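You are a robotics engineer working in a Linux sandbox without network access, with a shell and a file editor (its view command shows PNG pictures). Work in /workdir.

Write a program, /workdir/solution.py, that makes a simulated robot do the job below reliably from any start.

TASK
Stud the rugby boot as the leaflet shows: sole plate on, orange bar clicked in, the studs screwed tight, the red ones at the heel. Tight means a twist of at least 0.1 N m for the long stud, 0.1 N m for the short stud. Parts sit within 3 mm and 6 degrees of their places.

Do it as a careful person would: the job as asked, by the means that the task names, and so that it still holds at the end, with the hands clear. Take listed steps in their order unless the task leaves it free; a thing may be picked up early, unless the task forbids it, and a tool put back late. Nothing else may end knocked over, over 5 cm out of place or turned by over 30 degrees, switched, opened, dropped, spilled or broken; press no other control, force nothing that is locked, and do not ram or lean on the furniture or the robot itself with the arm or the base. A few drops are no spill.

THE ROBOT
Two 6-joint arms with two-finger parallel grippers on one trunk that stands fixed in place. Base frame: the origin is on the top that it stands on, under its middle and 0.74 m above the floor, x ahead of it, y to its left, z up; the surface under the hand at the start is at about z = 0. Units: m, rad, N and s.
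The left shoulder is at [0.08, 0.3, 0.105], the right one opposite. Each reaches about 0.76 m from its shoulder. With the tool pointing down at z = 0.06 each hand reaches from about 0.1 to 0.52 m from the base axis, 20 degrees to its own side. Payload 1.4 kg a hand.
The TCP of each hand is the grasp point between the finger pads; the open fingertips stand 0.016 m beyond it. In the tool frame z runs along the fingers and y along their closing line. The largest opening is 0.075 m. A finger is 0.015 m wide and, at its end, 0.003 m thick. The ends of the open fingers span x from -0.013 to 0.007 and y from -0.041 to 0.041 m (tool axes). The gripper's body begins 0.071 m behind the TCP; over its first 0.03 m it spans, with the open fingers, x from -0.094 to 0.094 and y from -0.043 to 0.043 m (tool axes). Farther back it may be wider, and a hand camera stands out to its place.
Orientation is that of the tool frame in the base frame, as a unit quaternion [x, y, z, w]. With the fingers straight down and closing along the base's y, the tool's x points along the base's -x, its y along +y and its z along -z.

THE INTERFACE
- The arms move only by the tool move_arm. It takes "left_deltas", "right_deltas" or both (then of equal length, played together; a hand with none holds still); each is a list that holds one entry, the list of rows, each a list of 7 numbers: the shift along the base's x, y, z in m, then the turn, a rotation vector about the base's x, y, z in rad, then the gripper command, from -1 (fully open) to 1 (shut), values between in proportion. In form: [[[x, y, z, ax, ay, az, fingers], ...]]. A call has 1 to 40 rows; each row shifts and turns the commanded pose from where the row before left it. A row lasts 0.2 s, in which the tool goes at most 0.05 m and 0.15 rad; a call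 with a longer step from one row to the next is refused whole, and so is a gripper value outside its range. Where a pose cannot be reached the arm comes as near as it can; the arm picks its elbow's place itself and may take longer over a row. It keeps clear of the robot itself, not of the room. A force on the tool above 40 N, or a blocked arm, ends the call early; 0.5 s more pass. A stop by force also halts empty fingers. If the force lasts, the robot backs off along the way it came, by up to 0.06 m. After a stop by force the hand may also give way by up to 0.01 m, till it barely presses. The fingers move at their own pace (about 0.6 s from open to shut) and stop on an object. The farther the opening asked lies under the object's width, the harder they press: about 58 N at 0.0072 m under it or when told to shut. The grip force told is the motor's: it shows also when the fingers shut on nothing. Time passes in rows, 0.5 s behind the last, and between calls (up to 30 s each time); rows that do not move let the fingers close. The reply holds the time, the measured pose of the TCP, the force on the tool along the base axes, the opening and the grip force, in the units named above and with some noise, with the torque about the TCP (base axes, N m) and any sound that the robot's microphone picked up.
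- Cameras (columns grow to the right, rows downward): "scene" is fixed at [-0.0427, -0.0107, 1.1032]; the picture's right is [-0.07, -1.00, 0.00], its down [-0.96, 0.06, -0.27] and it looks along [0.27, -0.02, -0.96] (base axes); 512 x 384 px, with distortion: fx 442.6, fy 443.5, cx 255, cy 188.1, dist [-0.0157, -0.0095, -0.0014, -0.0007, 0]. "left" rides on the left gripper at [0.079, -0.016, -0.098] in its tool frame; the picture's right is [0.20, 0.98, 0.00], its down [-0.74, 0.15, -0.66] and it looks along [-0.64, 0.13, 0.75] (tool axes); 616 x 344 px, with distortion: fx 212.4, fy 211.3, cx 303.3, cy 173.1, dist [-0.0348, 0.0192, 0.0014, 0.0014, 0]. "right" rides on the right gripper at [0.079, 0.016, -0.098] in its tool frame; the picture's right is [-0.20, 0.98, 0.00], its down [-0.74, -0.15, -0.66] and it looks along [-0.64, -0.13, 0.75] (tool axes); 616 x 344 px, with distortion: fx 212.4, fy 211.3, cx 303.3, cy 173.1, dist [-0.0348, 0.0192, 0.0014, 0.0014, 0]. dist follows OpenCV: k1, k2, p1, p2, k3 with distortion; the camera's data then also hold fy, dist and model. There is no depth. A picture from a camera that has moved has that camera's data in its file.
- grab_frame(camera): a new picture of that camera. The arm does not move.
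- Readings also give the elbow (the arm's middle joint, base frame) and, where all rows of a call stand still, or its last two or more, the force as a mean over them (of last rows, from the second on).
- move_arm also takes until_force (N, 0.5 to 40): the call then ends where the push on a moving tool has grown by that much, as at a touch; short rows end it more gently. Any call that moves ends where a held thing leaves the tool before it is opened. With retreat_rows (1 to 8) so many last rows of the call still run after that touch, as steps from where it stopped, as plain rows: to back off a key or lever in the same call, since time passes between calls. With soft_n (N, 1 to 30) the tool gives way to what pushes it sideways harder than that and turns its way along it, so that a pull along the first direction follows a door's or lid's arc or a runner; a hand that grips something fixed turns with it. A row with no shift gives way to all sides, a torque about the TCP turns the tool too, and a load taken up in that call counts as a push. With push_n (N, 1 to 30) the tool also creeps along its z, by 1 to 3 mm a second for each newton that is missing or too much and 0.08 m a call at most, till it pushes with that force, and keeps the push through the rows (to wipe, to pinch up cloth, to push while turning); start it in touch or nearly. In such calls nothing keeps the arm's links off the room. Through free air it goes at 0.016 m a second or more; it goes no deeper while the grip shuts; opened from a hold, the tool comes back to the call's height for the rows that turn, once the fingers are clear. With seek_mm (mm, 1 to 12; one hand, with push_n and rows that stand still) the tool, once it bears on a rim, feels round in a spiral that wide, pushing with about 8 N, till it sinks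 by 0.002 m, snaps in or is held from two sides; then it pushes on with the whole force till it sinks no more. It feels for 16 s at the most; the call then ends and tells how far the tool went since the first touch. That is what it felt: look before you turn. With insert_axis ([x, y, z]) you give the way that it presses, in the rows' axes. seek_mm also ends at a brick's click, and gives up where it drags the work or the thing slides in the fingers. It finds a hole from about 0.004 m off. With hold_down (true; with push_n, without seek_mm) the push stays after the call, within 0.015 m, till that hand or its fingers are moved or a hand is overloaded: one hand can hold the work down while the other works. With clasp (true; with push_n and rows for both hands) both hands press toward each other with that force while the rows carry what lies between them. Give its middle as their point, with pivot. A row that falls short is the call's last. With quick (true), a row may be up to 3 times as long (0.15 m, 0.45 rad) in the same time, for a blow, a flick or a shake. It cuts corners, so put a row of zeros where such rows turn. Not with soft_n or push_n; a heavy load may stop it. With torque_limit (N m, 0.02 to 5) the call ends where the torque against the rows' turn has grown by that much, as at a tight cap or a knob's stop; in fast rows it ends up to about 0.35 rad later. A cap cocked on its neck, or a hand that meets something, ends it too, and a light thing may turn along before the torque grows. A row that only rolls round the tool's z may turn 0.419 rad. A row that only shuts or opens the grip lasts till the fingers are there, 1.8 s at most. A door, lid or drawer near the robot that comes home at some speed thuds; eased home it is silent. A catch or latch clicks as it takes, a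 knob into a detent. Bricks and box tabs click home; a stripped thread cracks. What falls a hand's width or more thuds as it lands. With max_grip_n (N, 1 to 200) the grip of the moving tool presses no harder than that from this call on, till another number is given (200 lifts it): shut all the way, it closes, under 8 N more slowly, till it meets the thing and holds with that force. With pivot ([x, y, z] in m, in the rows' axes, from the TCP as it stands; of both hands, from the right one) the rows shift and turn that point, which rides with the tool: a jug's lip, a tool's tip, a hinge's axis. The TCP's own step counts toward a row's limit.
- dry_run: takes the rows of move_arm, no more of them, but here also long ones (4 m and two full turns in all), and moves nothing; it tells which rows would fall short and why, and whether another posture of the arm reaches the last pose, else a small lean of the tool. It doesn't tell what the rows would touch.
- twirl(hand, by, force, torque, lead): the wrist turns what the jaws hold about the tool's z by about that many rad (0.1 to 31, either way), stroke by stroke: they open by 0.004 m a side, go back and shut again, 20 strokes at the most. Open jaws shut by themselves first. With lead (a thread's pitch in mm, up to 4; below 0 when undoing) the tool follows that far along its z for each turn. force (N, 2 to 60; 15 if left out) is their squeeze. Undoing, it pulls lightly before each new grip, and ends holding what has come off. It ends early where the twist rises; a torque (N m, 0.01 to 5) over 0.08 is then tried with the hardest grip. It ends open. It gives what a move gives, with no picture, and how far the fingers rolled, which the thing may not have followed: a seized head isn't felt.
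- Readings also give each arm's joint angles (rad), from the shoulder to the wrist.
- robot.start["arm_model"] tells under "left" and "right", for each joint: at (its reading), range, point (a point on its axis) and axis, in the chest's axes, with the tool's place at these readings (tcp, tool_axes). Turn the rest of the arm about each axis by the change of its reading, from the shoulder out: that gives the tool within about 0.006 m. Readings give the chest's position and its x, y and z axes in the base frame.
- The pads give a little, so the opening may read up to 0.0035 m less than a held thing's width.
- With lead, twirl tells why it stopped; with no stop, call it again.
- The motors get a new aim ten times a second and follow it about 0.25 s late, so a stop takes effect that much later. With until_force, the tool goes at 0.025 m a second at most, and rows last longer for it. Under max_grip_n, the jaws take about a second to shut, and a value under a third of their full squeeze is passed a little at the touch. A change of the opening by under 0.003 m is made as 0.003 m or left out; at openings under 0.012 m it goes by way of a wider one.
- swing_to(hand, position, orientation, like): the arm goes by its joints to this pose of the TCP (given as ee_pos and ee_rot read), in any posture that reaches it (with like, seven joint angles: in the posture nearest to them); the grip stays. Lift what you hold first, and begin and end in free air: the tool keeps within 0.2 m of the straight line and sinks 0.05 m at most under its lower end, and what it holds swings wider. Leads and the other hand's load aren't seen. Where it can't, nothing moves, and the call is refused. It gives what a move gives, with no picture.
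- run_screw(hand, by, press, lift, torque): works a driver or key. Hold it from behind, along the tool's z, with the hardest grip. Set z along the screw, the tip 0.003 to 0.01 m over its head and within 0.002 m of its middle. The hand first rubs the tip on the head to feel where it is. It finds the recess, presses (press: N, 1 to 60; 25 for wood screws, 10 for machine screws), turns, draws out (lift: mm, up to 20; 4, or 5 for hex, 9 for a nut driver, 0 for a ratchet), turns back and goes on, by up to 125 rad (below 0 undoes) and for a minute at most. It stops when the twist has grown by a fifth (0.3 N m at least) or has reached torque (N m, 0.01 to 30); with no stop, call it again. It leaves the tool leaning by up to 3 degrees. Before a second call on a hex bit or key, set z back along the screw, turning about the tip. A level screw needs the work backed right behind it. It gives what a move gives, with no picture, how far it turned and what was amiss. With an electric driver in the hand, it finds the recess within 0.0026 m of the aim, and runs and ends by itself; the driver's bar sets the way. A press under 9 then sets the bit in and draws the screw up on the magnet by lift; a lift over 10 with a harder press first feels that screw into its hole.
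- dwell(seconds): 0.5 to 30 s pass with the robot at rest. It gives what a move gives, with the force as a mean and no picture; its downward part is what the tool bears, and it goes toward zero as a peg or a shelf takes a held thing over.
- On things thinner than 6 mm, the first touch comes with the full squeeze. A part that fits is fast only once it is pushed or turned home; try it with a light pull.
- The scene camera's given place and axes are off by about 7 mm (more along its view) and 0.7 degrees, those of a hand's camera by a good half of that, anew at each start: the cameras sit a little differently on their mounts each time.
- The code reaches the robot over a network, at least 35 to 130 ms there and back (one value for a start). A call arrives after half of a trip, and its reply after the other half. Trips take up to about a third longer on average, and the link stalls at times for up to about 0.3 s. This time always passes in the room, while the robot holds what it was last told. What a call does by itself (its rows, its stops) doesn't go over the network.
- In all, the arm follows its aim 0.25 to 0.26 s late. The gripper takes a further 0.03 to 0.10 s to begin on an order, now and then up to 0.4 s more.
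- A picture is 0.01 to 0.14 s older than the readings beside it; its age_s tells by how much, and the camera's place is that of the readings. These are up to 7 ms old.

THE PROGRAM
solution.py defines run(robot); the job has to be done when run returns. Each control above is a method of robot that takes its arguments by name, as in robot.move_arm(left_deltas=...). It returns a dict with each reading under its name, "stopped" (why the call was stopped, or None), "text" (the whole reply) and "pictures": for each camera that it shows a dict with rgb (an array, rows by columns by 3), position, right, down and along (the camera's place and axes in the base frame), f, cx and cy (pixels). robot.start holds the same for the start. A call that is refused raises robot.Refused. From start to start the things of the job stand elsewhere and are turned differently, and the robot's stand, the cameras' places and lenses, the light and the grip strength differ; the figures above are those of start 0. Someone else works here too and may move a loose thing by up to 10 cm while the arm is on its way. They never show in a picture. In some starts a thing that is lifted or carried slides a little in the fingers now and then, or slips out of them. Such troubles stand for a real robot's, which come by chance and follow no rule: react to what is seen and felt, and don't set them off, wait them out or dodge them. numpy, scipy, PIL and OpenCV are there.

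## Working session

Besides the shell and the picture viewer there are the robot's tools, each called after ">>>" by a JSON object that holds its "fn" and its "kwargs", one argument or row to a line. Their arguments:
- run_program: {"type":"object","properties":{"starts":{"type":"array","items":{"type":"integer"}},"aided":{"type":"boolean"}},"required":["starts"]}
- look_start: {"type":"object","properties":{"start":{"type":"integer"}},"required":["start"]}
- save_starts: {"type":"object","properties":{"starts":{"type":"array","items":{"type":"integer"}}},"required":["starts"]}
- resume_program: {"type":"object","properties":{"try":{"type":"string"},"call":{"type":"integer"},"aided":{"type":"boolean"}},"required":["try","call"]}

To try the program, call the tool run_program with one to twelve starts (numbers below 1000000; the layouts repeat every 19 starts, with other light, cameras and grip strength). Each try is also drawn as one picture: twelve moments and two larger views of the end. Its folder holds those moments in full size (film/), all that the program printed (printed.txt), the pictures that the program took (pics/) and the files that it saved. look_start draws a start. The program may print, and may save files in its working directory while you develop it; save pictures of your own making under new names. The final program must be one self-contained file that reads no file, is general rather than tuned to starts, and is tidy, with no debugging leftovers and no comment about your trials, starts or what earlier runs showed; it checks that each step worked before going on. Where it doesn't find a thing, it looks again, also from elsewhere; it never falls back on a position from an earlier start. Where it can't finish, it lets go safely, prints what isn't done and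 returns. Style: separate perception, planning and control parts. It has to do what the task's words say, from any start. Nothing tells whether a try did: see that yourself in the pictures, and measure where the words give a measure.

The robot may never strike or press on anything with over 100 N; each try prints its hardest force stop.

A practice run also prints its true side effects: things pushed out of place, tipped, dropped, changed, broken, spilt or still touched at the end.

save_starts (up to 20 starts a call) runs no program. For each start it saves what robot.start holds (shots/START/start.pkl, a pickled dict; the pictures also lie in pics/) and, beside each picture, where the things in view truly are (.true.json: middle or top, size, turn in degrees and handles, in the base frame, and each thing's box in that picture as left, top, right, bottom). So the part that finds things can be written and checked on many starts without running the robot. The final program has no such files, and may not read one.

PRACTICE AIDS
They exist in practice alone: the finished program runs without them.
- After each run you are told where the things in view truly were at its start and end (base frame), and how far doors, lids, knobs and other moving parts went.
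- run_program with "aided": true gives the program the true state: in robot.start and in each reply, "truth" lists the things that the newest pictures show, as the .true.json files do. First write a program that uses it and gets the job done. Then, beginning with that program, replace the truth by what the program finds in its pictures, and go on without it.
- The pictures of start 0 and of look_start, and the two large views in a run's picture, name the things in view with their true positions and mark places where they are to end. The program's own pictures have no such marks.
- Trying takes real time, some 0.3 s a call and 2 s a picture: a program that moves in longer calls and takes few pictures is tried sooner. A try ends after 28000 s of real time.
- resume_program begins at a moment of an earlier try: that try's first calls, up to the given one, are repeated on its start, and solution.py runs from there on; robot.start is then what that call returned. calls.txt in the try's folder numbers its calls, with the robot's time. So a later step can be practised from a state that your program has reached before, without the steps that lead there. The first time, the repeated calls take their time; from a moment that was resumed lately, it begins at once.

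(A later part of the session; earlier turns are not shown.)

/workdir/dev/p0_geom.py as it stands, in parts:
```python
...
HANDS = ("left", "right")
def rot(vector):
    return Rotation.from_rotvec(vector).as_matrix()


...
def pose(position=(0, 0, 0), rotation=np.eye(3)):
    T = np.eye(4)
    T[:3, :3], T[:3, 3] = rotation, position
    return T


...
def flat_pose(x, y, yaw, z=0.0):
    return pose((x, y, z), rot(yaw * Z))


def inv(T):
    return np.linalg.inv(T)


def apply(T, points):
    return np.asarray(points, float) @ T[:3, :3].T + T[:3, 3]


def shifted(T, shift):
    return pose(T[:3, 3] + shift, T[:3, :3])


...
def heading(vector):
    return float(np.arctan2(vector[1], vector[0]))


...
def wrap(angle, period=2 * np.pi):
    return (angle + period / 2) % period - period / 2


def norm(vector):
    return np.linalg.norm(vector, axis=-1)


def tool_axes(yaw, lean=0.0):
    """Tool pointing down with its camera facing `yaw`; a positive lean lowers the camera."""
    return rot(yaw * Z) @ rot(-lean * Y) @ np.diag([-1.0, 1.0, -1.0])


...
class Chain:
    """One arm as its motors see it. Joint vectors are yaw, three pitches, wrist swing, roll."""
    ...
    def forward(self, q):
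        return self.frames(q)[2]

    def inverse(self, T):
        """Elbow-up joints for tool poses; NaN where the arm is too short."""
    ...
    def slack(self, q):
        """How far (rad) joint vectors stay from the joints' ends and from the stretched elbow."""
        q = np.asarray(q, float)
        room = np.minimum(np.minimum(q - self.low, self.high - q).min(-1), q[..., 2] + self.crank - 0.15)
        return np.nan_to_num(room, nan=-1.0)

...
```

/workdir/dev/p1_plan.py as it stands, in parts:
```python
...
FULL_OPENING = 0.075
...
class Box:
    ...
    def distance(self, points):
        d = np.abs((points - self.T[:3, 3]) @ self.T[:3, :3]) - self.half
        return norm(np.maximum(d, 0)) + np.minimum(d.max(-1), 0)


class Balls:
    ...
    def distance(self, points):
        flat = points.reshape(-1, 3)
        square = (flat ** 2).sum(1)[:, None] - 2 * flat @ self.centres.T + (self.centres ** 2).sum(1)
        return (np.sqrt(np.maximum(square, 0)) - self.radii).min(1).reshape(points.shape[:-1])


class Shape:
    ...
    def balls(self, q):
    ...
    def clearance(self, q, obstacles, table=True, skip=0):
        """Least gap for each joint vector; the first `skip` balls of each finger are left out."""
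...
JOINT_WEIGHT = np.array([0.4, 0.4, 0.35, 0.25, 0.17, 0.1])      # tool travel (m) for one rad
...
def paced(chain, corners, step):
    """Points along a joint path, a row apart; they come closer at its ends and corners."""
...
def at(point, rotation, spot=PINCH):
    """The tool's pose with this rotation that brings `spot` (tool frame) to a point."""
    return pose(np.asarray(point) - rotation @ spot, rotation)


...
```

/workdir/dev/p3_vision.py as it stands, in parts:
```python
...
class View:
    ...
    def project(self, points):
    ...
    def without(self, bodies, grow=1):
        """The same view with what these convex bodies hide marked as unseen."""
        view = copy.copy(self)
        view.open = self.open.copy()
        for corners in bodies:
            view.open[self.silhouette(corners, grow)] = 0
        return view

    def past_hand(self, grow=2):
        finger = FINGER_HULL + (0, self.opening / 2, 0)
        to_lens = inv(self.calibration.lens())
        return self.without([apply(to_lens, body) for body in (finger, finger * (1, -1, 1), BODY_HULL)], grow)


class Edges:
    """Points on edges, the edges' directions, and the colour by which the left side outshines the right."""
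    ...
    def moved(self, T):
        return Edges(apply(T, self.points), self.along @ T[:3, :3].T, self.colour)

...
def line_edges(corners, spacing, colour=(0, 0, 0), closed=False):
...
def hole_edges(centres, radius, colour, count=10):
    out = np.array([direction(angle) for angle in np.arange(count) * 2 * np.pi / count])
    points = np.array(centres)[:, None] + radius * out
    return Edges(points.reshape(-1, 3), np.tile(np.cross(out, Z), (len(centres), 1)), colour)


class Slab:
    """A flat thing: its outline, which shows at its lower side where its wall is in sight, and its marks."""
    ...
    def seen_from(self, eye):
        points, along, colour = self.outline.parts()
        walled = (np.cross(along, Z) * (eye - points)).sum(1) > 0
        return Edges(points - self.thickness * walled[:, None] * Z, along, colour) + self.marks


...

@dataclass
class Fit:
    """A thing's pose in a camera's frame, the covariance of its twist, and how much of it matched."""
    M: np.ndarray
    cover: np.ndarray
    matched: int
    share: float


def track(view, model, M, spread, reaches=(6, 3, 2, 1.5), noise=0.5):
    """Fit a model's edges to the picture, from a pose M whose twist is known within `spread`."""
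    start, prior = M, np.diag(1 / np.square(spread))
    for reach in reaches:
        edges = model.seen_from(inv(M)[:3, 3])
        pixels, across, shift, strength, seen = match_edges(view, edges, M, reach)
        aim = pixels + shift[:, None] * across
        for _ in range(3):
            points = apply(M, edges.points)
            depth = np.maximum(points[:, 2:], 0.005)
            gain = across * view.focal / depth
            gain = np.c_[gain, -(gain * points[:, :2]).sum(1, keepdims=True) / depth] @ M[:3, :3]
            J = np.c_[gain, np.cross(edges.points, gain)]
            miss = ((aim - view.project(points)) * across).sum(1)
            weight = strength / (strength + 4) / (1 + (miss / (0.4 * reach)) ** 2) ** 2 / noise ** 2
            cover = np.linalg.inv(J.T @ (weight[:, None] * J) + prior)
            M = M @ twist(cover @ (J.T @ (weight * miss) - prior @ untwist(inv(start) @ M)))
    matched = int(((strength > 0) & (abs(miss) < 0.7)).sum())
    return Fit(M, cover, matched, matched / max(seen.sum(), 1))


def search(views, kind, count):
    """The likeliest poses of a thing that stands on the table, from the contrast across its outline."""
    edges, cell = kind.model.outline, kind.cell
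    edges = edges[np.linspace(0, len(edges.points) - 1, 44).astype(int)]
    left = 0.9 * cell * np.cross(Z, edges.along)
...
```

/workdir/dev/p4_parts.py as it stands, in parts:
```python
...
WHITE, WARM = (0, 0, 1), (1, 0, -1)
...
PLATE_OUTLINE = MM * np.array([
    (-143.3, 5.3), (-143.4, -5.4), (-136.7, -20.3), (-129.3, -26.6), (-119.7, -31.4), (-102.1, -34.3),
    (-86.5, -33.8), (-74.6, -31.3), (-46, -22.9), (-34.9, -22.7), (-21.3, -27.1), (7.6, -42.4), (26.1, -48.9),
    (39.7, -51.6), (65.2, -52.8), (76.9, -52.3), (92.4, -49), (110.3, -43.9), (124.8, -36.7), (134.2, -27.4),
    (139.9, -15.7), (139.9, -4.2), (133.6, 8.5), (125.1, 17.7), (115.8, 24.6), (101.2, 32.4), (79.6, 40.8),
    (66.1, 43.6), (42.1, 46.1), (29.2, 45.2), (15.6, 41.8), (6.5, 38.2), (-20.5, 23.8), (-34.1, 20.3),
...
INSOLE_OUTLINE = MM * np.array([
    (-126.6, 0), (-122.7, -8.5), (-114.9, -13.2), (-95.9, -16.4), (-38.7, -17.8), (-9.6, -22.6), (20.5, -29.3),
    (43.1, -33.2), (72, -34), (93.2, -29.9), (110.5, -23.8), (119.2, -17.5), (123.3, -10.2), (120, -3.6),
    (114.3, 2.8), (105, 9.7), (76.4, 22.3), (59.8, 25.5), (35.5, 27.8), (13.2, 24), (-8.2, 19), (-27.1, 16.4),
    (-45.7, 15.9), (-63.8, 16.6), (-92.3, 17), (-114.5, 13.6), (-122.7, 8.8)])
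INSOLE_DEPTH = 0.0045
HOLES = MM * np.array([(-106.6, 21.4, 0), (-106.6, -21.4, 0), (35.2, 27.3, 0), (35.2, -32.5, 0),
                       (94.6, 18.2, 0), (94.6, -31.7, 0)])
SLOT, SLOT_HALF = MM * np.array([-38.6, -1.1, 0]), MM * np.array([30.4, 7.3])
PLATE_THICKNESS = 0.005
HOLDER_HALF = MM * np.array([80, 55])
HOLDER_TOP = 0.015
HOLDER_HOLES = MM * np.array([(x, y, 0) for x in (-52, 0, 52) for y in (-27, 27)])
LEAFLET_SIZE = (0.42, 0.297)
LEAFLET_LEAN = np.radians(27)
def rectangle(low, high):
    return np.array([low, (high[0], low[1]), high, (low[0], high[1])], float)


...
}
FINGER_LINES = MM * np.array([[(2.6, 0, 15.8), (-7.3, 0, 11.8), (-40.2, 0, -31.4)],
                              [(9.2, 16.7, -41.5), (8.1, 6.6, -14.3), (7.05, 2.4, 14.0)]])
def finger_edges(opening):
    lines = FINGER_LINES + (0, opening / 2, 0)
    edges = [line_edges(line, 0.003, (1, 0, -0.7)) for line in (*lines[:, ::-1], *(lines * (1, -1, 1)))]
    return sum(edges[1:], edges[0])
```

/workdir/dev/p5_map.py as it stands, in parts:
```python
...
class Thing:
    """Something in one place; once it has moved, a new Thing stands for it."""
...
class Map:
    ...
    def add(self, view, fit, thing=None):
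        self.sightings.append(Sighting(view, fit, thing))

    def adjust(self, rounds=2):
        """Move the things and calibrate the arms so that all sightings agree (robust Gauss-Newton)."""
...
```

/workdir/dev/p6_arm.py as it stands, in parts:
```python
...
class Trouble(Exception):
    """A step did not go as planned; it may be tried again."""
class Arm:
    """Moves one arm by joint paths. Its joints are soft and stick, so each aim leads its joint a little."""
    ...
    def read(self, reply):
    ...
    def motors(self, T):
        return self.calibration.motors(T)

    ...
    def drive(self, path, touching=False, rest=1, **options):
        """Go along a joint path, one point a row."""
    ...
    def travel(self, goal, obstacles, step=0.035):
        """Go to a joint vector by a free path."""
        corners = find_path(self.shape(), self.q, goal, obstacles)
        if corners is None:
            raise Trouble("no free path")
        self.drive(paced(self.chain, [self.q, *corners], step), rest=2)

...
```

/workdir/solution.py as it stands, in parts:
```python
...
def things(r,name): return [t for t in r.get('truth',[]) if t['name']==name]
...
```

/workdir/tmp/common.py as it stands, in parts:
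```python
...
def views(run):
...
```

```bash
cd /workdir && df -h . | tail -1 && cat > dev/p7_scene.py <<'E'

# ======================================================================================
# Perception: the scene
# ======================================================================================

WIDE = np.array([0.02] * 3 + [0.08] * 3)
NARROW = np.array([0.004] * 3 + [0.02] * 3)


def box_corners(box):
    return apply(box.T, box.half * [(x, y, z) for x in (-1, 1) for y in (-1, 1) for z in (-1, 1)])


class Scene:
    """What is known of the room, from the hands' pictures."""

    def __init__(self, arms):
        self.arms, self.map = arms, Map(arm.calibration for arm in arms)
        self.things, self.views = {}, []

    def frame(self, name):
        return self.things[name].T

    def furniture(self):
        """Boxes round the large things, by name."""
        boxes = {"mast": [Box(pose(), (-0.1, -0.06, 0), (0.07, 0.06, 1.2))]}
        for name, thing in self.things.items():
            boxes[name] = [Box(thing.T, low, high) for low, high in BULK.get(name, ())]
        return boxes

    def look(self, arm):
        """A picture of this arm's camera, with its own hand and the other arm marked as unseen."""
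        view = arm.look()
        if view.opening > FULL_OPENING - 0.001:
            self.see_fingers(view)
        view = view.past_hand()
        for other in self.arms:
            if other is not arm:
                shape = other.shape()
                view.hide_balls(shape.balls(other.q[None])[0], shape.radii + 0.01)
        return view

    def see_fingers(self, view):
        edges, M = finger_edges(FULL_OPENING), inv(view.calibration.lens())
        known = sum(s.thing is None and s.calibration is view.calibration for s in self.map.sightings)
        shifts = [(0, 0)] if known > 1 else [(x, y) for x in (-0.004, 0, 0.004) for y in (-0.004, 0, 0.004)]
        fits = [track(view, edges, shifted(M, (x, y, 0)), [0.005] * 3 + [0.012] * 3, (7, 4, 2, 1.5)) for x, y in shifts]
        fit = max(fits, key=lambda fit: fit.matched)
        if fit.share > 0.7 and known < 5:
            self.map.add(view, fit)
            self.map.adjust(1)

    def unobstructed(self, view, name):
        """The view without what the leaflet and the boot hide of a thing."""
        hiding = {"leaflet": ("boot",), "boot": ()}.get(name, ("boot", "leaflet"))
        boxes, to_camera = self.furniture(), inv(view.camera)
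        return view.without([apply(to_camera, box_corners(boxes[key][0])) for key in hiding if key in boxes])

    def follow(self, view, name, spread=NARROW):
        """Fit a known thing near its place; a good fit goes into the map."""
        M = inv(view.camera) @ self.frame(name)
        fit = track(self.unobstructed(view, name), KINDS[name].model, M, spread)
        if fit.share < 0.6 or fit.matched < KINDS[name].enough:
            return None
        self.map.add(view, fit, self.things[name])
        return fit

    def discover(self, view, name):
        """Search a whole picture for a thing. It counts as a new one unless it is about where it was."""
        kind, seen = KINDS[name], self.unobstructed(view, name)
        fits = [track(seen, kind.model, inv(view.camera) @ T, WIDE, (8, 5, 3, 2, 1.5)) for T in search([seen], kind, 3)]
        for fit in sorted(fits, key=lambda fit: -fit.matched):
            T = view.camera @ fit.M
            place = T @ inv(kind.rest)
            if fit.share > 0.7 and fit.matched > 1.3 * kind.enough and abs(place[2, 3]) < 0.04 and place[2, 2] > 0.98:
                known = self.things.get(name)
                if known is None or norm(known.T[:3, 3] - T[:3, 3]) > 0.08:
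                    rest = flat_pose(*place[:2, 3], heading(place[:, 0])) @ kind.rest
                    self.things[name] = Thing(name, rest, kind.spread)
                elif known.T[:3, 0] @ T[:3, 0] < 0:
                    fit = track(seen, kind.model, fit.M @ pose(rotation=rot(np.pi * Z)), NARROW)
                self.map.add(view, fit, self.things[name])
                return fit
        return None

    def take_in(self, view):
        """Look for all the large things in a picture."""
        for name in KINDS:
            if (name in self.things and self.follow(view, name)) or self.discover(view, name):
                self.map.adjust()
        self.views.append(view)
E
python - <<'E'
s=open('/workdir/dev/p4_parts.py').read()
a=s.index("@dataclass\nclass Kind"); b=s.index("FINGER_LINES")
s=s[:a]+'''@dataclass
class Kind:
    """A kind of flat thing: its edges, its pose over its place on the table and how surely it has that pose,
    the grid on which it is searched, and how many edge points make a sighting."""
    model: Slab
    rest: np.ndarray
    spread: tuple
    cell: float
    enough: int


KINDS = {
    "boot": Kind(Slab(line_edges(INSOLE_OUTLINE, 0.006, WARM, True).moved(pose(-INSOLE_DEPTH * Z)), 0,
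                      hole_edges(HOLES, 0.0026, WARM, 8)),
                 pose((0, 0, 0.143)), (1, 1, 0.002, 0.002, 0.002, 3), 0.006, 45),
    "leaflet": Kind(Slab(line_edges(rectangle((-LEAFLET_SIZE[0] / 2, 0), (LEAFLET_SIZE[0] / 2, LEAFLET_SIZE[1])),
                                    0.015, WHITE, True), 0, None),
                    pose((0, 0, 0), rot((np.pi / 2 - LEAFLET_LEAN) * X)), (1, 1, 1, 0.03, 3, 3), 0.015, 35),
    "plate": Kind(Slab(line_edges(PLATE_OUTLINE, 0.007, WHITE, True), PLATE_THICKNESS,
                       hole_edges(HOLES, 0.0059, WHITE)
                       + line_edges(rectangle(SLOT[:2] - SLOT_HALF, SLOT[:2] + SLOT_HALF)[::-1], 0.006, WHITE, True)),
                  pose((0, 0, 0.017)), (1, 1, 0.0005, 0.004, 0.003, 3), 0.006, 55),
    "holder": Kind(Slab(line_edges(rectangle(-HOLDER_HALF, HOLDER_HALF), 0.008, WARM, True), HOLDER_TOP,
                        hole_edges(HOLDER_HOLES, 0.003, WARM, 6)),
                   pose((0, 0, HOLDER_TOP)), (1, 1, 0.0005, 0.002, 0.002, 3), 0.007, 40),
}
# Boxes round the things, in their own frames; the first is the part that hides others.
BULK = {
    "boot": [((-0.146, -0.056, -0.1), (0.142, 0.049, 0)), ((-0.15, -0.09, -0.143), (0.15, 0.06, -0.07))],
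    "leaflet": [((-0.212, 0, -0.004), (0.212, 0.3, 0.002)), ((-0.212, 0, -0.1), (0.212, 0.25, 0))],
    "plate": [((-0.144, -0.053, -0.017), (0.14, 0.047, 0))],
    "holder": [((*-HOLDER_HALF, -HOLDER_TOP), (*HOLDER_HALF, 0))],
}
'''+s[b:]
open('/workdir/dev/p4_parts.py','w').write(s)
s=open('/workdir/dev/p3_vision.py').read()
s=s.replace("        return Edges(points - self.thickness * walled[:, None] * Z, along, colour) + self.marks","        outline = Edges(points - self.thickness * walled[:, None] * Z, along, colour)\n        return outline if self.marks is None else outline + self.marks")
s=s.replace('''    def past_hand(''','''    def hide_balls(self, centres, radii):
        centres = apply(inv(self.camera), centres)
        for centre, pixel, radius in zip(centres, self.project(centres), radii):
            if centre[2] > radius:
                size = 1.1 * self.focal[0] * radius * norm(centre) / centre[2] ** 2
                cv2.circle(self.open, tuple(map(int, pixel)), int(size), 0, -1)

    def past_hand(''')
open('/workdir/dev/p3_vision.py','w').write(s)
E
cat > dev/p8_job.py <<'E'

# ======================================================================================
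# The job
# ======================================================================================

# Joint vectors of the left arm with the hand above everything and its camera on the table.
OVERVIEWS = np.array([(-0.5, -0.4, 1.45, 1.45, 0, 0), (-0.35, 0.05, 1.2, 1.45, -0.7, 1.9),
                      (0.35, -0.2, 1.4, 1.45, -0.5, 1.8), (-0.7, -0.2, 1.3, 1.45, 0.6, -1.8)])
REST = np.array([0.1, -0.45, 1.6, 1.3, 0, 0])
MIRROR = {"left": np.ones(6), "right": np.array([-1, 1, 1, 1, -1, -1])}


class Job:
    def __init__(self, robot):
        self.arms = [Arm(robot, hand) for hand in HANDS]
        self.scene = Scene(self.arms)

    def obstacles(self, arm, but=()):
        boxes = [box for name, own in self.scene.furniture().items() if name not in but for box in own]
        other = next(other for other in self.arms if other is not arm)
        shape = other.shape()
        return boxes + [Balls(shape.balls(other.q[None])[0], shape.radii + 0.01)]

    def survey(self):
        for arm in self.arms:
            arm.fingers = -1
            arm.drive(paced(arm.chain, [arm.q, arm.q - (0, 0.7, 0, 0, 0, 0), REST * MIRROR[arm.hand]], 0.035))
        for arm in self.arms:
            for q in OVERVIEWS:
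                arm.drive(paced(arm.chain, [arm.q, q * MIRROR[arm.hand]], 0.04), rest=2)
                self.scene.take_in(self.scene.look(arm))
            arm.drive(paced(arm.chain, [arm.q, REST * MIRROR[arm.hand]], 0.04))

    def go_look(self, arm, point, distance, side=None, slant=0.5):
        """Bring the camera to look at a point, as nearly as may be toward `side` and this far off the vertical."""
        lens, obstacles = arm.calibration.lens(), self.obstacles(arm)
        spot = apply(lens, distance * np.array([0, -0.3, 0.954]))
        poses = np.array([at(point, tool_axes(yaw, lean), spot)
                          for yaw in np.radians(np.arange(0, 360, 15)) for lean in np.arange(-0.6, 0.9, 0.15)])
        q = arm.motors(poses)
        poses, q = poses[arm.chain.slack(q) > 0.06], q[arm.chain.slack(q) > 0.06]
        if len(q):
            eyes = (poses @ lens)[:, :3, 3]
            way = (point - eyes) / distance
            sight = point - way[:, None] * np.linspace(0.03, distance, 12)[:, None]
            cost = abs(np.arccos(-way[:, 2]) - slant) + norm((q - arm.q) * JOINT_WEIGHT)
            cost += 0 if side is None else 0.5 * abs(wrap(np.arctan2(way[:, 1], way[:, 0]) - side))
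            cost += 5 * (np.min([obstacle.distance(sight).min(1) for obstacle in obstacles], axis=0) < 0.005)
            cost[arm.shape().clearance(q, obstacles) < 0.015] = np.inf
            if np.isfinite(cost.min()):
                arm.travel(q[cost.argmin()], obstacles)
                return self.scene.look(arm)
        raise Trouble("no place to look from")
E
cat > dev/dbg.py <<'E'

import pickle,time,traceback
np.set_printoptions(precision=4, suppress=True, linewidth=170)
LOG=[]; TRUTH={}
_look=Arm.look; _read=Arm.read; _play=Arm.play
class Spy:
    def __init__(s,r): s.r=r; s.start=r.start; s.Refused=r.Refused; s.truth=[]; s.clock=0; s.tag=''
    def __getattr__(s,n):
        def f(**k):
            r=getattr(s.r,n)(**k); s.clock=r.get('clock',s.clock)
            if r.get('truth'): s.truth=r['truth']
            if n=='grab_frame': s.pic=r['pictures'][k['camera']]
            return r
        return f
def look(arm):
    v=_look(arm); p=dict(arm.robot.pic); p['rgb']=cv2.imencode('.png',p['rgb'])[1]
    LOG.append(('view',dict(hand=arm.hand,pic=p,q=arm.q,lag=arm.lag,opening=arm.opening,truth=arm.robot.truth,clock=arm.robot.clock,tag=arm.robot.tag,values=arm.calibration.values))); return v
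def play(arm,aims,*a,**k):
    q0=arm.q; r=_play(arm,aims,*a,**k)
    LOG.append(('play',dict(hand=arm.hand,q0=q0,aims=np.array(aims),aim=arm.aim,q=arm.q,stopped=r,k=k,clock=arm.robot.clock,tag=arm.robot.tag,friction=arm.friction.copy(),offset=arm.offset.copy(),tool=arm.tool,opening=arm.opening,force=arm.reply[arm.hand+'_wrist_force'],torque=arm.reply[arm.hand+'_wrist_torque'],truth=arm.robot.truth))); return r
Arm.look=look; Arm.play=play
def run(robot):
    robot=Spy(robot); LOG.append(('start',{k:v for k,v in robot.start.items() if k!='pictures'}))
    try: work(robot)
    finally: pickle.dump(LOG,open('log.pkl','wb'))
E
cat > dev/y1.py <<'E'
def work(robot):
    job=Job(robot); truth={}
    _l=job.scene.look
    def look(arm):
        v=_l(arm)
        for t in robot.truth: truth[(t['name'],round(t['centre'][0],2),round(t['centre'][1],2))]=t
        return v
    job.scene.look=look
    robot.tag='survey'; job.survey(); L,R=job.arms
    small=[t for t in truth.values() if t['name'] in('short stud','long stud','torsion bar')]
    _o=job.obstacles
    job.obstacles=lambda arm,but=(): _o(arm,but)+[Balls([t['centre'] for t in small],[0.03 if 'bar' in t['name'] else 0.016 for t in small])]
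    def shot(arm,P,d,side,slant,tag):
        robot.tag=tag
        try: v=job.go_look(arm,np.array(P),d,side,slant)
        except Trouble as e: LOG.append(('note',(tag,str(e)))); return
        if any([job.scene.follow(v,n) for n in job.scene.things]): job.scene.map.adjust()
    B=job.scene.frame('boot')
    for arm in job.arms:
        own=sorted([t for t in small if (t['centre'][1]>0)==(arm is L)],key=lambda t:t['centre'][1])
        for side in (-1.2,0.8): shot(arm,B[:3,3],0.24,side*(1 if arm is L else -1),0.8,'boot')
        for t in own:
            shot(arm,t['centre'],0.2,None,0.6,t['name']); shot(arm,t['centre'],0.16,np.radians(t['yaw']),0.2,t['name'])
        arm.travel(REST*MIRROR[arm.hand],job.obstacles(arm))
    print({n:(t.T[:3,3].round(3).tolist(),round(np.degrees(heading(t.T[:,0])))) for n,t in job.scene.things.items() if n in('boot',)},len(job.scene.things),[x[1] for x in LOG if x[0]=='note'])
E
cat > mk <<'E'
#!/bin/bash
cd /workdir; cat dev/p0_geom.py dev/p1_plan.py dev/p2_calib.py dev/p3_vision.py dev/p4_parts.py dev/p5_map.py dev/p7_scene.py dev/p6_arm.py dev/p8_job.py dev/dbg.py "$@" > solution.py; python -c "import solution"
E
chmod +x mk; ./mk dev/y1.py
cat > tmp/s9.py <<'E'
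import sys; sys.path.insert(0,'/workdir')
from solution import *
st=pickle.load(open('shots/0/start.pkl','rb'))
class Fake:
    Refused=Exception
    def __init__(s,st):
        s.start=st; s.ch={h:Chain(st['arm_model'][h],np.array(st['chest position'])) for h in HANDS}; s.r=dict(st); s.rows=0
        s.T={h:s.ch[h].forward((np.array(st[h+'_joint angles'])[Chain.JOINTS]-s.ch[h].zero)*s.ch[h].sign) for h in HANDS}
    def move_arm(s,**k):
        for h in HANDS:
            for row in k.get(h+'_deltas',[[]])[0]:
                s.T[h]=pose(s.T[h][:3,3]+row[:3],rot(row[3:6])@s.T[h][:3,:3]); s.rows+=1
            q=s.ch[h].inverse(s.T[h]); a=np.zeros(7); a[Chain.JOINTS]=q*s.ch[h].sign+s.ch[h].zero; s.r[h+'_joint angles']=a; s.r[h+'_ee_pos']=s.T[h][:3,3]
        return dict(s.r,stopped=None)
    def grab_frame(s,camera): return s.start
r=Spy(Fake(st)); job=Job(r); t=time.time(); job.survey(); print(time.time()-t,r.r.rows,job.scene.things.keys())
for k,x in LOG:
    if k=='play':
        arm=job.arms[x['hand']=='right']; sh=arm.shape(); B=sh.balls(x['aims'])[:,:sh.hand]; print(len(x['aims']),(B[...,2]-sh.radii[:sh.hand]).min(1).round(2)[::2],abs(B[...,1]).min().round(2))
E
python tmp/s9.py
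```

```text
/dev/vda        252G  1.8G   80G   3% /
4.1504175662994385 214 dict_keys([])
13 [0.12 0.18 0.24 0.29 0.31 0.28 0.27] 0.25
13 [0.13 0.19 0.24 0.29 0.31 0.28 0.27] 0.25
6 [0.27 0.28 0.29] 0.14
17 [0.29 0.28 0.28 0.28 0.29 0.3  0.31 0.31 0.31] 0.04
9 [0.31 0.31 0.31 0.31 0.31] 0.06
33 [0.3  0.29 0.28 0.27 0.27 0.26 0.27 0.27 0.27 0.27 0.27 0.28 0.29 0.31 0.32 0.33 0.33] 0.12
19 [0.33 0.33 0.31 0.3  0.28 0.27 0.27 0.27 0.27 0.27] 0.12
6 [0.27 0.28 0.29] 0.14
17 [0.29 0.28 0.28 0.28 0.29 0.3  0.31 0.31 0.31] 0.04
9 [0.31 0.31 0.31 0.31 0.31] 0.06
33 [0.3  0.29 0.28 0.27 0.27 0.26 0.27 0.27 0.27 0.27 0.27 0.28 0.29 0.31 0.32 0.33 0.34] 0.12
19 [0.33 0.33 0.31 0.3  0.28 0.27 0.27 0.27 0.27 0.27] 0.12
```

```bash
cd /workdir; ls; ls dev tmp | head -120; wc -l dev/p*.py dev/dbg.py dev/y1.py; cat mk
```

```text
dev
mk
mkx
pics
runs
shots
solution.py
start0
tmp
dev:
cal0.py
dbg.py
e1.py
e2.py
e3.py
e3run.py
kin.py
lib0.py
p0_geom.py
p1_plan.py
p2_calib.py
p3_vision.py
p4_parts.py
p5_map.py
p6_arm.py
p7_scene.py
p8_job.py
x1.py
x10.py
x11.py
x12.py
x2.py
x3.py
x4.py
x5.py
x6.py
x7.py
x8.py
x9.py
x_arm.py
y1.py

tmp:
a.png
an1.py
an2.py
an3.py
b.png
c.png
cam.py
common.py
crop.py
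fit0.py
k.py
k_boot.png
k_holder.png
k_leaflet.png
k_plate.png
kin.py
kinfit.py
l1.py
l2.py
l3.py
l4.py
layouts.py
learn.py
learn2.py
learn3.py
mean_boot-0.004.npy
mean_boot0.npy
mean_plate0.npy
mont.py
outl.txt
pts.pkl
s1.py
s2.py
s3.py
s4.py
s5.py
s6.py
s7.py
s8.py
s9.py
v1.py
v2.py
v3.py
v4.py
v5.py
v6.py
  167 dev/p0_geom.py
  168 dev/p1_plan.py
   46 dev/p2_calib.py
  227 dev/p3_vision.py
   77 dev/p4_parts.py
   77 dev/p5_map.py
  114 dev/p6_arm.py
   91 dev/p7_scene.py
   53 dev/p8_job.py
   25 dev/dbg.py
   25 dev/y1.py
 1070 total
#!/bin/bash
cd /workdir; cat dev/p0_geom.py dev/p1_plan.py dev/p2_calib.py dev/p3_vision.py dev/p4_parts.py dev/p5_map.py dev/p7_scene.py dev/p6_arm.py dev/p8_job.py dev/dbg.py "$@" > solution.py; python -c "import solution"
```

```bash
cd /workdir; cat dev/p0_geom.py dev/p1_plan.py dev/p2_calib.py
```

```text
import copy
from dataclasses import dataclass

import cv2
import numpy as np
from scipy.spatial.transform import Rotation

# ======================================================================================
# Geometry
# ======================================================================================

X, Y, Z = np.eye(3)
HANDS = ("left", "right")


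def rot(vector):
    return Rotation.from_rotvec(vector).as_matrix()


def rotvec(matrix):
    return Rotation.from_matrix(matrix).as_rotvec()


def pose(position=(0, 0, 0), rotation=np.eye(3)):
    T = np.eye(4)
    T[:3, :3], T[:3, 3] = rotation, position
    return T


def twist(vector):
    """The pose made of a shift (first three numbers) and a rotation vector (last three)."""
    return pose(vector[:3], rot(vector[3:6]))


def untwist(T):
    return np.concatenate([T[..., :3, 3], rotvec(T[..., :3, :3])], axis=-1)


def flat_pose(x, y, yaw, z=0.0):
    return pose((x, y, z), rot(yaw * Z))


def inv(T):
    return np.linalg.inv(T)


def apply(T, points):
    return np.asarray(points, float) @ T[:3, :3].T + T[:3, 3]


def shifted(T, shift):
    return pose(T[:3, 3] + shift, T[:3, :3])


def turned(T, vector, centre):
    R = rot(vector)
    return pose(centre + R @ (T[:3, 3] - centre), R @ T[:3, :3])


def heading(vector):
    return float(np.arctan2(vector[1], vector[0]))


def direction(angle):
    return np.array([np.cos(angle), np.sin(angle), 0.0])


def wrap(angle, period=2 * np.pi):
    return (angle + period / 2) % period - period / 2


def norm(vector):
    return np.linalg.norm(vector, axis=-1)


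def tool_axes(yaw, lean=0.0):
    """Tool pointing down with its camera facing `yaw`; a positive lean lowers the camera."""
    return rot(yaw * Z) @ rot(-lean * Y) @ np.diag([-1.0, 1.0, -1.0])


def spin(axis, angles):
    """Rotation matrices about one base axis (0, 1 or 2) for an array of angles."""
    i, j = (axis + 1) % 3, (axis + 2) % 3
    R = np.zeros(np.shape(angles) + (3, 3))
    R[..., axis, axis] = 1
    R[..., i, i] = R[..., j, j] = np.cos(angles)
    R[..., j, i] = np.sin(angles)
    R[..., i, j] = -np.sin(angles)
    return R


class Chain:
    """One arm as its motors see it. Joint vectors are yaw, three pitches, wrist swing, roll."""

    JOINTS = [0, 1, 3, 4, 5, 6]
    TOOL_DOWN = np.diag([-1.0, 1.0, -1.0])

    def __init__(self, model, chest):
        at = np.array(model["at"])[self.JOINTS]
        point = np.array(model["point"])[self.JOINTS] + chest
        axis = np.array(model["axis"])[self.JOINTS]
        side = np.sign(axis[0, 2])
        self.sign = np.array([side, 1, 1, 1, -side, -side])
        self.zero = np.array([0, 0, 0, 0, np.pi / 2, 0])
        ends = (np.array(model["range"])[self.JOINTS].T - self.zero) * self.sign
        self.low, self.high = ends.min(0), ends.max(0)
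        self.base = np.array([point[0, 0], point[0, 1], point[1, 2]])
        wrist = point[4] + axis[4] * np.dot(point[5] - point[4], axis[4])
        self.shoulder = norm(point[1, :2] - point[0, :2])
        self.upper, self.fore, self.neck = norm(np.diff([*point[1:4], wrist], axis=0))
        self.crank = np.arccos((point[3, 2] - point[2, 2]) / self.fore) - at[1] - at[2]
        self.tcp = np.array(model["tool_axes"]) @ (np.array(model["tcp"]) + chest - wrist) * [1, 0, 1]

    def frames(self, q):
        """Joint points (shoulder, elbow, neck, wrist), the neck's axes and the tool's pose."""
        q = np.asarray(q, float)
        yaw = spin(2, q[..., 0])
        out, pitch = yaw[..., 0], np.cumsum(q[..., 1:4], axis=-1) + [0, self.crank, 0]
        points = [self.base + self.shoulder * out]
        for k, length in enumerate((self.upper, self.fore, self.neck)):
            angle = pitch[..., k, None]
            points.append(points[-1] + length * (np.sin(angle) * out + np.cos(angle) * Z))
        neck = yaw @ spin(1, pitch[..., 2] - np.pi)
        T = np.zeros(q.shape[:-1] + (4, 4))
        T[..., :3, :3] = neck @ spin(0, q[..., 4]) @ spin(2, q[..., 5]) @ self.TOOL_DOWN
        T[..., :3, 3] = points[-1] + T[..., :3, :3] @ self.tcp
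        T[..., 3, 3] = 1
        return np.stack(points, axis=-2), neck, T

    def forward(self, q):
        return self.frames(q)[2]

    def inverse(self, T):
        """Elbow-up joints for tool poses; NaN where the arm is too short."""
        T = np.asarray(T, float)
        wrist = T[..., :3, 3] - T[..., :3, :3] @ self.tcp - self.base
        yaw = np.arctan2(wrist[..., 1], wrist[..., 0])
        R = spin(2, -yaw) @ T[..., :3, :3] @ self.TOOL_DOWN
        swing = -np.arcsin(np.clip(R[..., 1, 2], -1, 1))
        pitch = np.arctan2(R[..., 0, 2], R[..., 2, 2]) + np.pi
        roll = np.arctan2(R[..., 1, 0], R[..., 1, 1])
        r = np.hypot(wrist[..., 0], wrist[..., 1]) - self.shoulder - self.neck * np.sin(pitch)
        h = wrist[..., 2] - self.neck * np.cos(pitch)
        with np.errstate(invalid="ignore"):
            bend = np.arccos((r * r + h * h - self.upper ** 2 - self.fore ** 2) / (2 * self.upper * self.fore))
        lift = np.arctan2(r, h) - np.arctan2(self.fore * np.sin(bend), self.upper + self.fore * np.cos(bend))
        elbow = bend - self.crank
        return np.stack([yaw, lift, elbow, pitch - lift - elbow, swing, roll], axis=-1)

    def slack(self, q):
        """How far (rad) joint vectors stay from the joints' ends and from the stretched elbow."""
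        q = np.asarray(q, float)
        room = np.minimum(np.minimum(q - self.low, self.high - q).min(-1), q[..., 2] + self.crank - 0.15)
        return np.nan_to_num(room, nan=-1.0)

    def axes(self, q):
        """Each joint's axis and a point on it, with the tool's pose."""
        points, neck, T = self.frames(q)
        across = neck[..., 1]
        axis = np.stack([np.broadcast_to(Z, across.shape), across, across, across, neck[..., 0], -T[..., :3, 2]], -2)
        foot = np.broadcast_to(self.base, across.shape)[..., None, :]
        return axis, np.concatenate([foot, points, points[..., 3:, :]], axis=-2), T

    def jacobian(self, q):
        axis, point, T = self.axes(q)
        return np.vstack([np.cross(axis, T[:3, 3] - point).T, axis.T])

# ======================================================================================
# Planning: room model and paths
# ======================================================================================

FULL_OPENING = 0.075
PINCH = np.array([-0.001, 0, 0.009])      # where the fingertips hold a small thing
# Balls (x, y, z, radius) in the tool frame; a finger's y counts from its pad.
FINGER_BALLS = np.array([
    (0.001, 0.002, 0.013, 0.003), (-0.004, 0.002, 0.013, 0.003), (0.002, 0.002, 0.003, 0.004),
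    (-0.012, 0.002, 0.005, 0.004), (-0.021, 0.003, -0.004, 0.005), (0.001, 0.004, -0.010, 0.006),
    (-0.031, 0.004, -0.016, 0.006), (-0.001, 0.007, -0.025, 0.008), (-0.044, 0.006, -0.029, 0.008),
    (-0.003, 0.010, -0.045, 0.012), (-0.064, 0.009, -0.046, 0.010), (-0.092, 0.011, -0.062, 0.012),
    (-0.020, 0.008, -0.032, 0.011), (-0.035, 0.011, -0.052, 0.014)])
BODY_BALLS = np.array(
    [(x, y, -0.073, 0.016) for x in (-0.088, -0.06, -0.03, -0.004) for y in (-0.034, 0, 0.034)]
    + [(-0.044, 0, z, 0.035) for z in (-0.105, -0.14, -0.175)] + [(-0.09, 0, -0.098, 0.02)])


class Box:
    def __init__(self, T, low, high):
        low, high = np.array(low, float), np.array(high, float)
        self.T, self.half = T @ pose((low + high) / 2), (high - low) / 2

    def distance(self, points):
        d = np.abs((points - self.T[:3, 3]) @ self.T[:3, :3]) - self.half
        return norm(np.maximum(d, 0)) + np.minimum(d.max(-1), 0)


class Balls:
    def __init__(self, centres, radii):
        self.centres, self.radii = np.reshape(centres, (-1, 3)), np.asarray(radii, float)

    def distance(self, points):
        flat = points.reshape(-1, 3)
        square = (flat ** 2).sum(1)[:, None] - 2 * flat @ self.centres.T + (self.centres ** 2).sum(1)
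        return (np.sqrt(np.maximum(square, 0)) - self.radii).min(1).reshape(points.shape[:-1])


class Shape:
    """The arm as a set of balls, with its fingers at some opening and with what it carries."""

    def __init__(self, chain, lens, opening, load=()):
        self.chain = chain
        finger = FINGER_BALLS + (0, opening / 2, 0, 0)
        camera = [(lens[0] + 0.008, 1.1 * lens[1], lens[2] - 0.012, 0.018),
                  (0.05, 0.7 * lens[1], -0.117, 0.012), (0.02, 0.4 * lens[1], -0.12, 0.012)]
        self.tool = np.vstack([finger, finger * (1, -1, 1, 1), camera, BODY_BALLS, np.reshape(load, (-1, 4))])
        self.radii = np.r_[self.tool[:, 3], [0.04] * 3, [0.04] * 6, [0.045] * 5]
        self.hand = len(self.tool) + 3

    def balls(self, q):
        points, neck, T = self.chain.frames(q)
        shoulder, elbow, knuckle, wrist = (points[:, k, None] for k in range(4))
        tool = self.tool[:, :3] @ T[:, :3, :3].transpose(0, 2, 1) + T[:, None, :3, 3]
        motor = wrist + np.array([0.035, 0.07])[:, None] * neck[:, None, :, 0]
        up = np.cross(knuckle - elbow, neck[:, None, :, 1]) / self.chain.fore
        share = np.linspace(0, 1, 6)[:, None]
        fore = elbow + share * (knuckle - elbow) + 0.055 * np.minimum(4 * share, 1 - share) * up
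        upper = shoulder + share[1:] * (elbow - shoulder)
        return np.concatenate([tool, motor, knuckle, fore, upper], axis=1)

    def clearance(self, q, obstacles, table=True, skip=0):
        """Least gap for each joint vector; the first `skip` balls of each finger are left out."""
        q = np.atleast_2d(q)
        balls = self.balls(q)
        gap = balls[..., 2].copy() if table else np.ones(balls.shape[:2])
        for obstacle in obstacles:
            gap = np.minimum(gap, obstacle.distance(balls))
        gap -= self.radii
        gap[:, :skip] = gap[:, len(FINGER_BALLS):len(FINGER_BALLS) + skip] = 1.0
        hand, foot = balls[:, :self.hand], self.chain.base * (1, 1, 0)
        elbow = self.chain.frames(q)[0][:, 1, None]
        for a, b in ((foot, self.chain.base), (self.chain.base, elbow)):
            share = np.clip(((hand - a) * (b - a)).sum(-1) / ((b - a) ** 2).sum(-1), 0, 1)
            own = norm(hand - a - share[..., None] * (b - a)) - 0.055 - self.radii[:self.hand]
            gap[:, :self.hand] = np.minimum(gap[:, :self.hand], own)
        return gap.min(1)


JOINT_WEIGHT = np.array([0.4, 0.4, 0.35, 0.25, 0.17, 0.1])      # tool travel (m) for one rad


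def joint_line(a, b, step=0.012):
    count = max(1, int(np.ceil(norm((b - a) * JOINT_WEIGHT) / step)))
    return a + (b - a) * np.arange(1, count + 1)[:, None] / count


def find_path(shape, start, goal, obstacles, margin=0.02):
    """Corner points of a free joint path (RRT-Connect, then shortened), or None."""
    chain, rng = shape.chain, np.random.default_rng(0)
    ends = np.array([start, goal])
    room = shape.clearance(ends, obstacles) - 0.002

    def free(a, b):
        line = joint_line(a, b)
        needed = (room + 0.25 * norm((line[:, None] - ends) * JOINT_WEIGHT)).min(1)
        ok = shape.clearance(line, obstacles) >= np.minimum(needed, margin)
        return len(line) if ok.all() else int(np.argmin(ok)), line

    def joined(a, b):
        count, line = free(a, b)
        return count == len(line)

    def grow(tree, target):
        near = int(np.argmin(norm((np.array([q for q, _ in tree]) - target) * JOINT_WEIGHT)))
        count, line = free(tree[near][0], target)
        if count:
            tree.append((line[count - 1] if count == len(line) else line[(count - 1) * 2 // 3], near))
        return count > 0, count == len(line)

    def branch(tree):
        nodes, k = [], len(tree) - 1
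        while k is not None:
            nodes.append(tree[k][0])
            k = tree[k][1]
        return nodes

    if joined(start, goal):
        return [goal]
    trees = [[(start, None)], [(goal, None)]]
    for attempt in range(1200):
        spread = np.array([0.2, 0.4, 0.4, 0.4, 0.3, 0.3]) * min(0.5 + attempt / 100, 2)
        sample = start + rng.random() * (goal - start) + rng.normal(size=6) * spread - [0, 0.15, 0.15, 0, 0, 0]
        sample = np.clip(sample, np.maximum(chain.low + 0.04, [-9, -0.9, 0.45, -9, -1.2, -9]),
                         np.minimum(chain.high - 0.04, [9, 9, 9, 9, 1.2, 9]))
        first, second = trees[attempt % 2], trees[1 - attempt % 2]
        if grow(first, sample)[0] and grow(second, first[-1][0])[1]:
            path = branch(trees[0])[::-1] + branch(trees[1])[1:]
            break
    else:
        return None
    for _ in range(40):
        if len(path) < 3:
            break
        i, j = np.sort(rng.choice(len(path) - 1, 2, replace=False))
        a, b = (path[k] + rng.random() * (path[k + 1] - path[k]) for k in (i, j))
        if joined(a, b):
            path = path[:i + 1] + [a, b] + path[j + 1:]
    corners, k = [], 0
    while k < len(path) - 1:
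        k = next((j for j in range(len(path) - 1, k + 1, -1) if joined(path[k], path[j])), k + 1)
        corners.append(path[k])
    return corners



def paced(chain, corners, step):
    """Points along a joint path, a row apart; they come closer at its ends and corners."""
    path = []
    for a, b in zip(corners, corners[1:]):
        T = chain.forward(a + (b - a) * np.linspace(0, 1, 9)[:, None])
        moves = untwist(inv(T[:-1]) @ T[1:])
        rows = 8 * max(norm(moves[:, :3]).max(), norm(moves[:, 3:]).max() * min(0.27, step / 0.1)) / step
        pace = np.r_[0.5, np.ones(max(int(np.ceil(rows - 1.25)), 0)), 0.5, 0.25]
        path += list(a + (b - a) * (np.cumsum(pace) / pace.sum())[:, None])


def at(point, rotation, spot=PINCH):
    """The tool's pose with this rotation that brings `spot` (tool frame) to a point."""
    return pose(np.asarray(point) - rotation @ spot, rotation)


def between(A, B, step, spot=PINCH):
    """Tool poses from A to B that take `spot` along a straight line."""
    a, b, turn = apply(A, spot), apply(B, spot), rotvec(B[:3, :3] @ A[:3, :3].T)
    count = int(max(1, np.ceil(norm(b - a) / step), np.ceil(norm(turn) / min(6 * step, 0.13))))
    return np.array([at(a + (b - a) * s, rot(turn * s) @ A[:3, :3], spot) for s in np.arange(1, count + 1) / count])

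class Calibration:
    """Where an arm's tool and camera truly are, given its motors' readings.

    The rows of `values` are the joints' offsets, their sag for each N m, their backlash, the twist of
    the camera on its mount and the twist of the arm's foot.
    """

    SPREAD = np.array([[0.012, 0.012, 0.012, 0.03, 0.03, 0.02], [1e-5, 0.0007, 0.001, 0.006, 0.01, 0.002],
                       [0.0015, 0.0005, 0.0005, 0.001, 0.001, 0.0015], [0.003] * 3 + [0.005] * 3,
                       [0.005, 0.003, 0.003, 0.004, 0.01, 0.004]])
    USUAL = np.array([[0] * 6, [0, 0.0006, 0.001, 0.007, 0.014, 0],
                      [-0.0035, -0.0005, 0, -0.0007, -0.001, -0.002], [0] * 6, [0] * 6])
    MASSES = np.array([1.4, 1.0, 0.45, 0.4, 0.6])

    def __init__(self, chain, mount):
        self.chain, self.mount, self.values = chain, mount, self.USUAL.copy()

    def weight(self, q):
        """The torque that the arm's own weight puts on each joint."""
        axis, point, T = self.chain.axes(q)
        hand = T[..., :3, 3] + T[..., :3, :3] @ (-0.044, 0, -0.09)
        centres = np.stack([point[..., 1:3, :].mean(-2), point[..., 2:4, :].mean(-2),
                            point[..., 4, :] + 0.04 * axis[..., 4, :], point[..., 4, :], hand], axis=-2)
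        borne = np.triu(np.ones((6, 6)))[:, 1:] * self.MASSES
        lever = borne @ centres - borne.sum(1)[:, None] * point
        return (np.cross(lever, -9.81 * Z) * axis).sum(-1)

    def bend(self, q, lag, values):
        return values[0] + values[1] * self.weight(q) + values[2] * lag

    def tool(self, q, lag, values=None):
        values = self.values if values is None else values
        return twist(values[4]) @ self.chain.forward(q + self.bend(q, lag, values))

    def lens(self, values=None):
        """The camera's pose in the tool frame."""
        return self.mount @ twist((self.values if values is None else values)[3])

    def camera(self, q, lag, values=None):
        return self.tool(q, lag, values) @ self.lens(values)

    def motors(self, T, lag=0.0):
        """The readings at which the tool truly has these poses."""
        true = self.chain.inverse(inv(twist(self.values[4])) @ T)
        return true - self.bend(true - self.bend(true, lag, self.values), lag, self.values)
```

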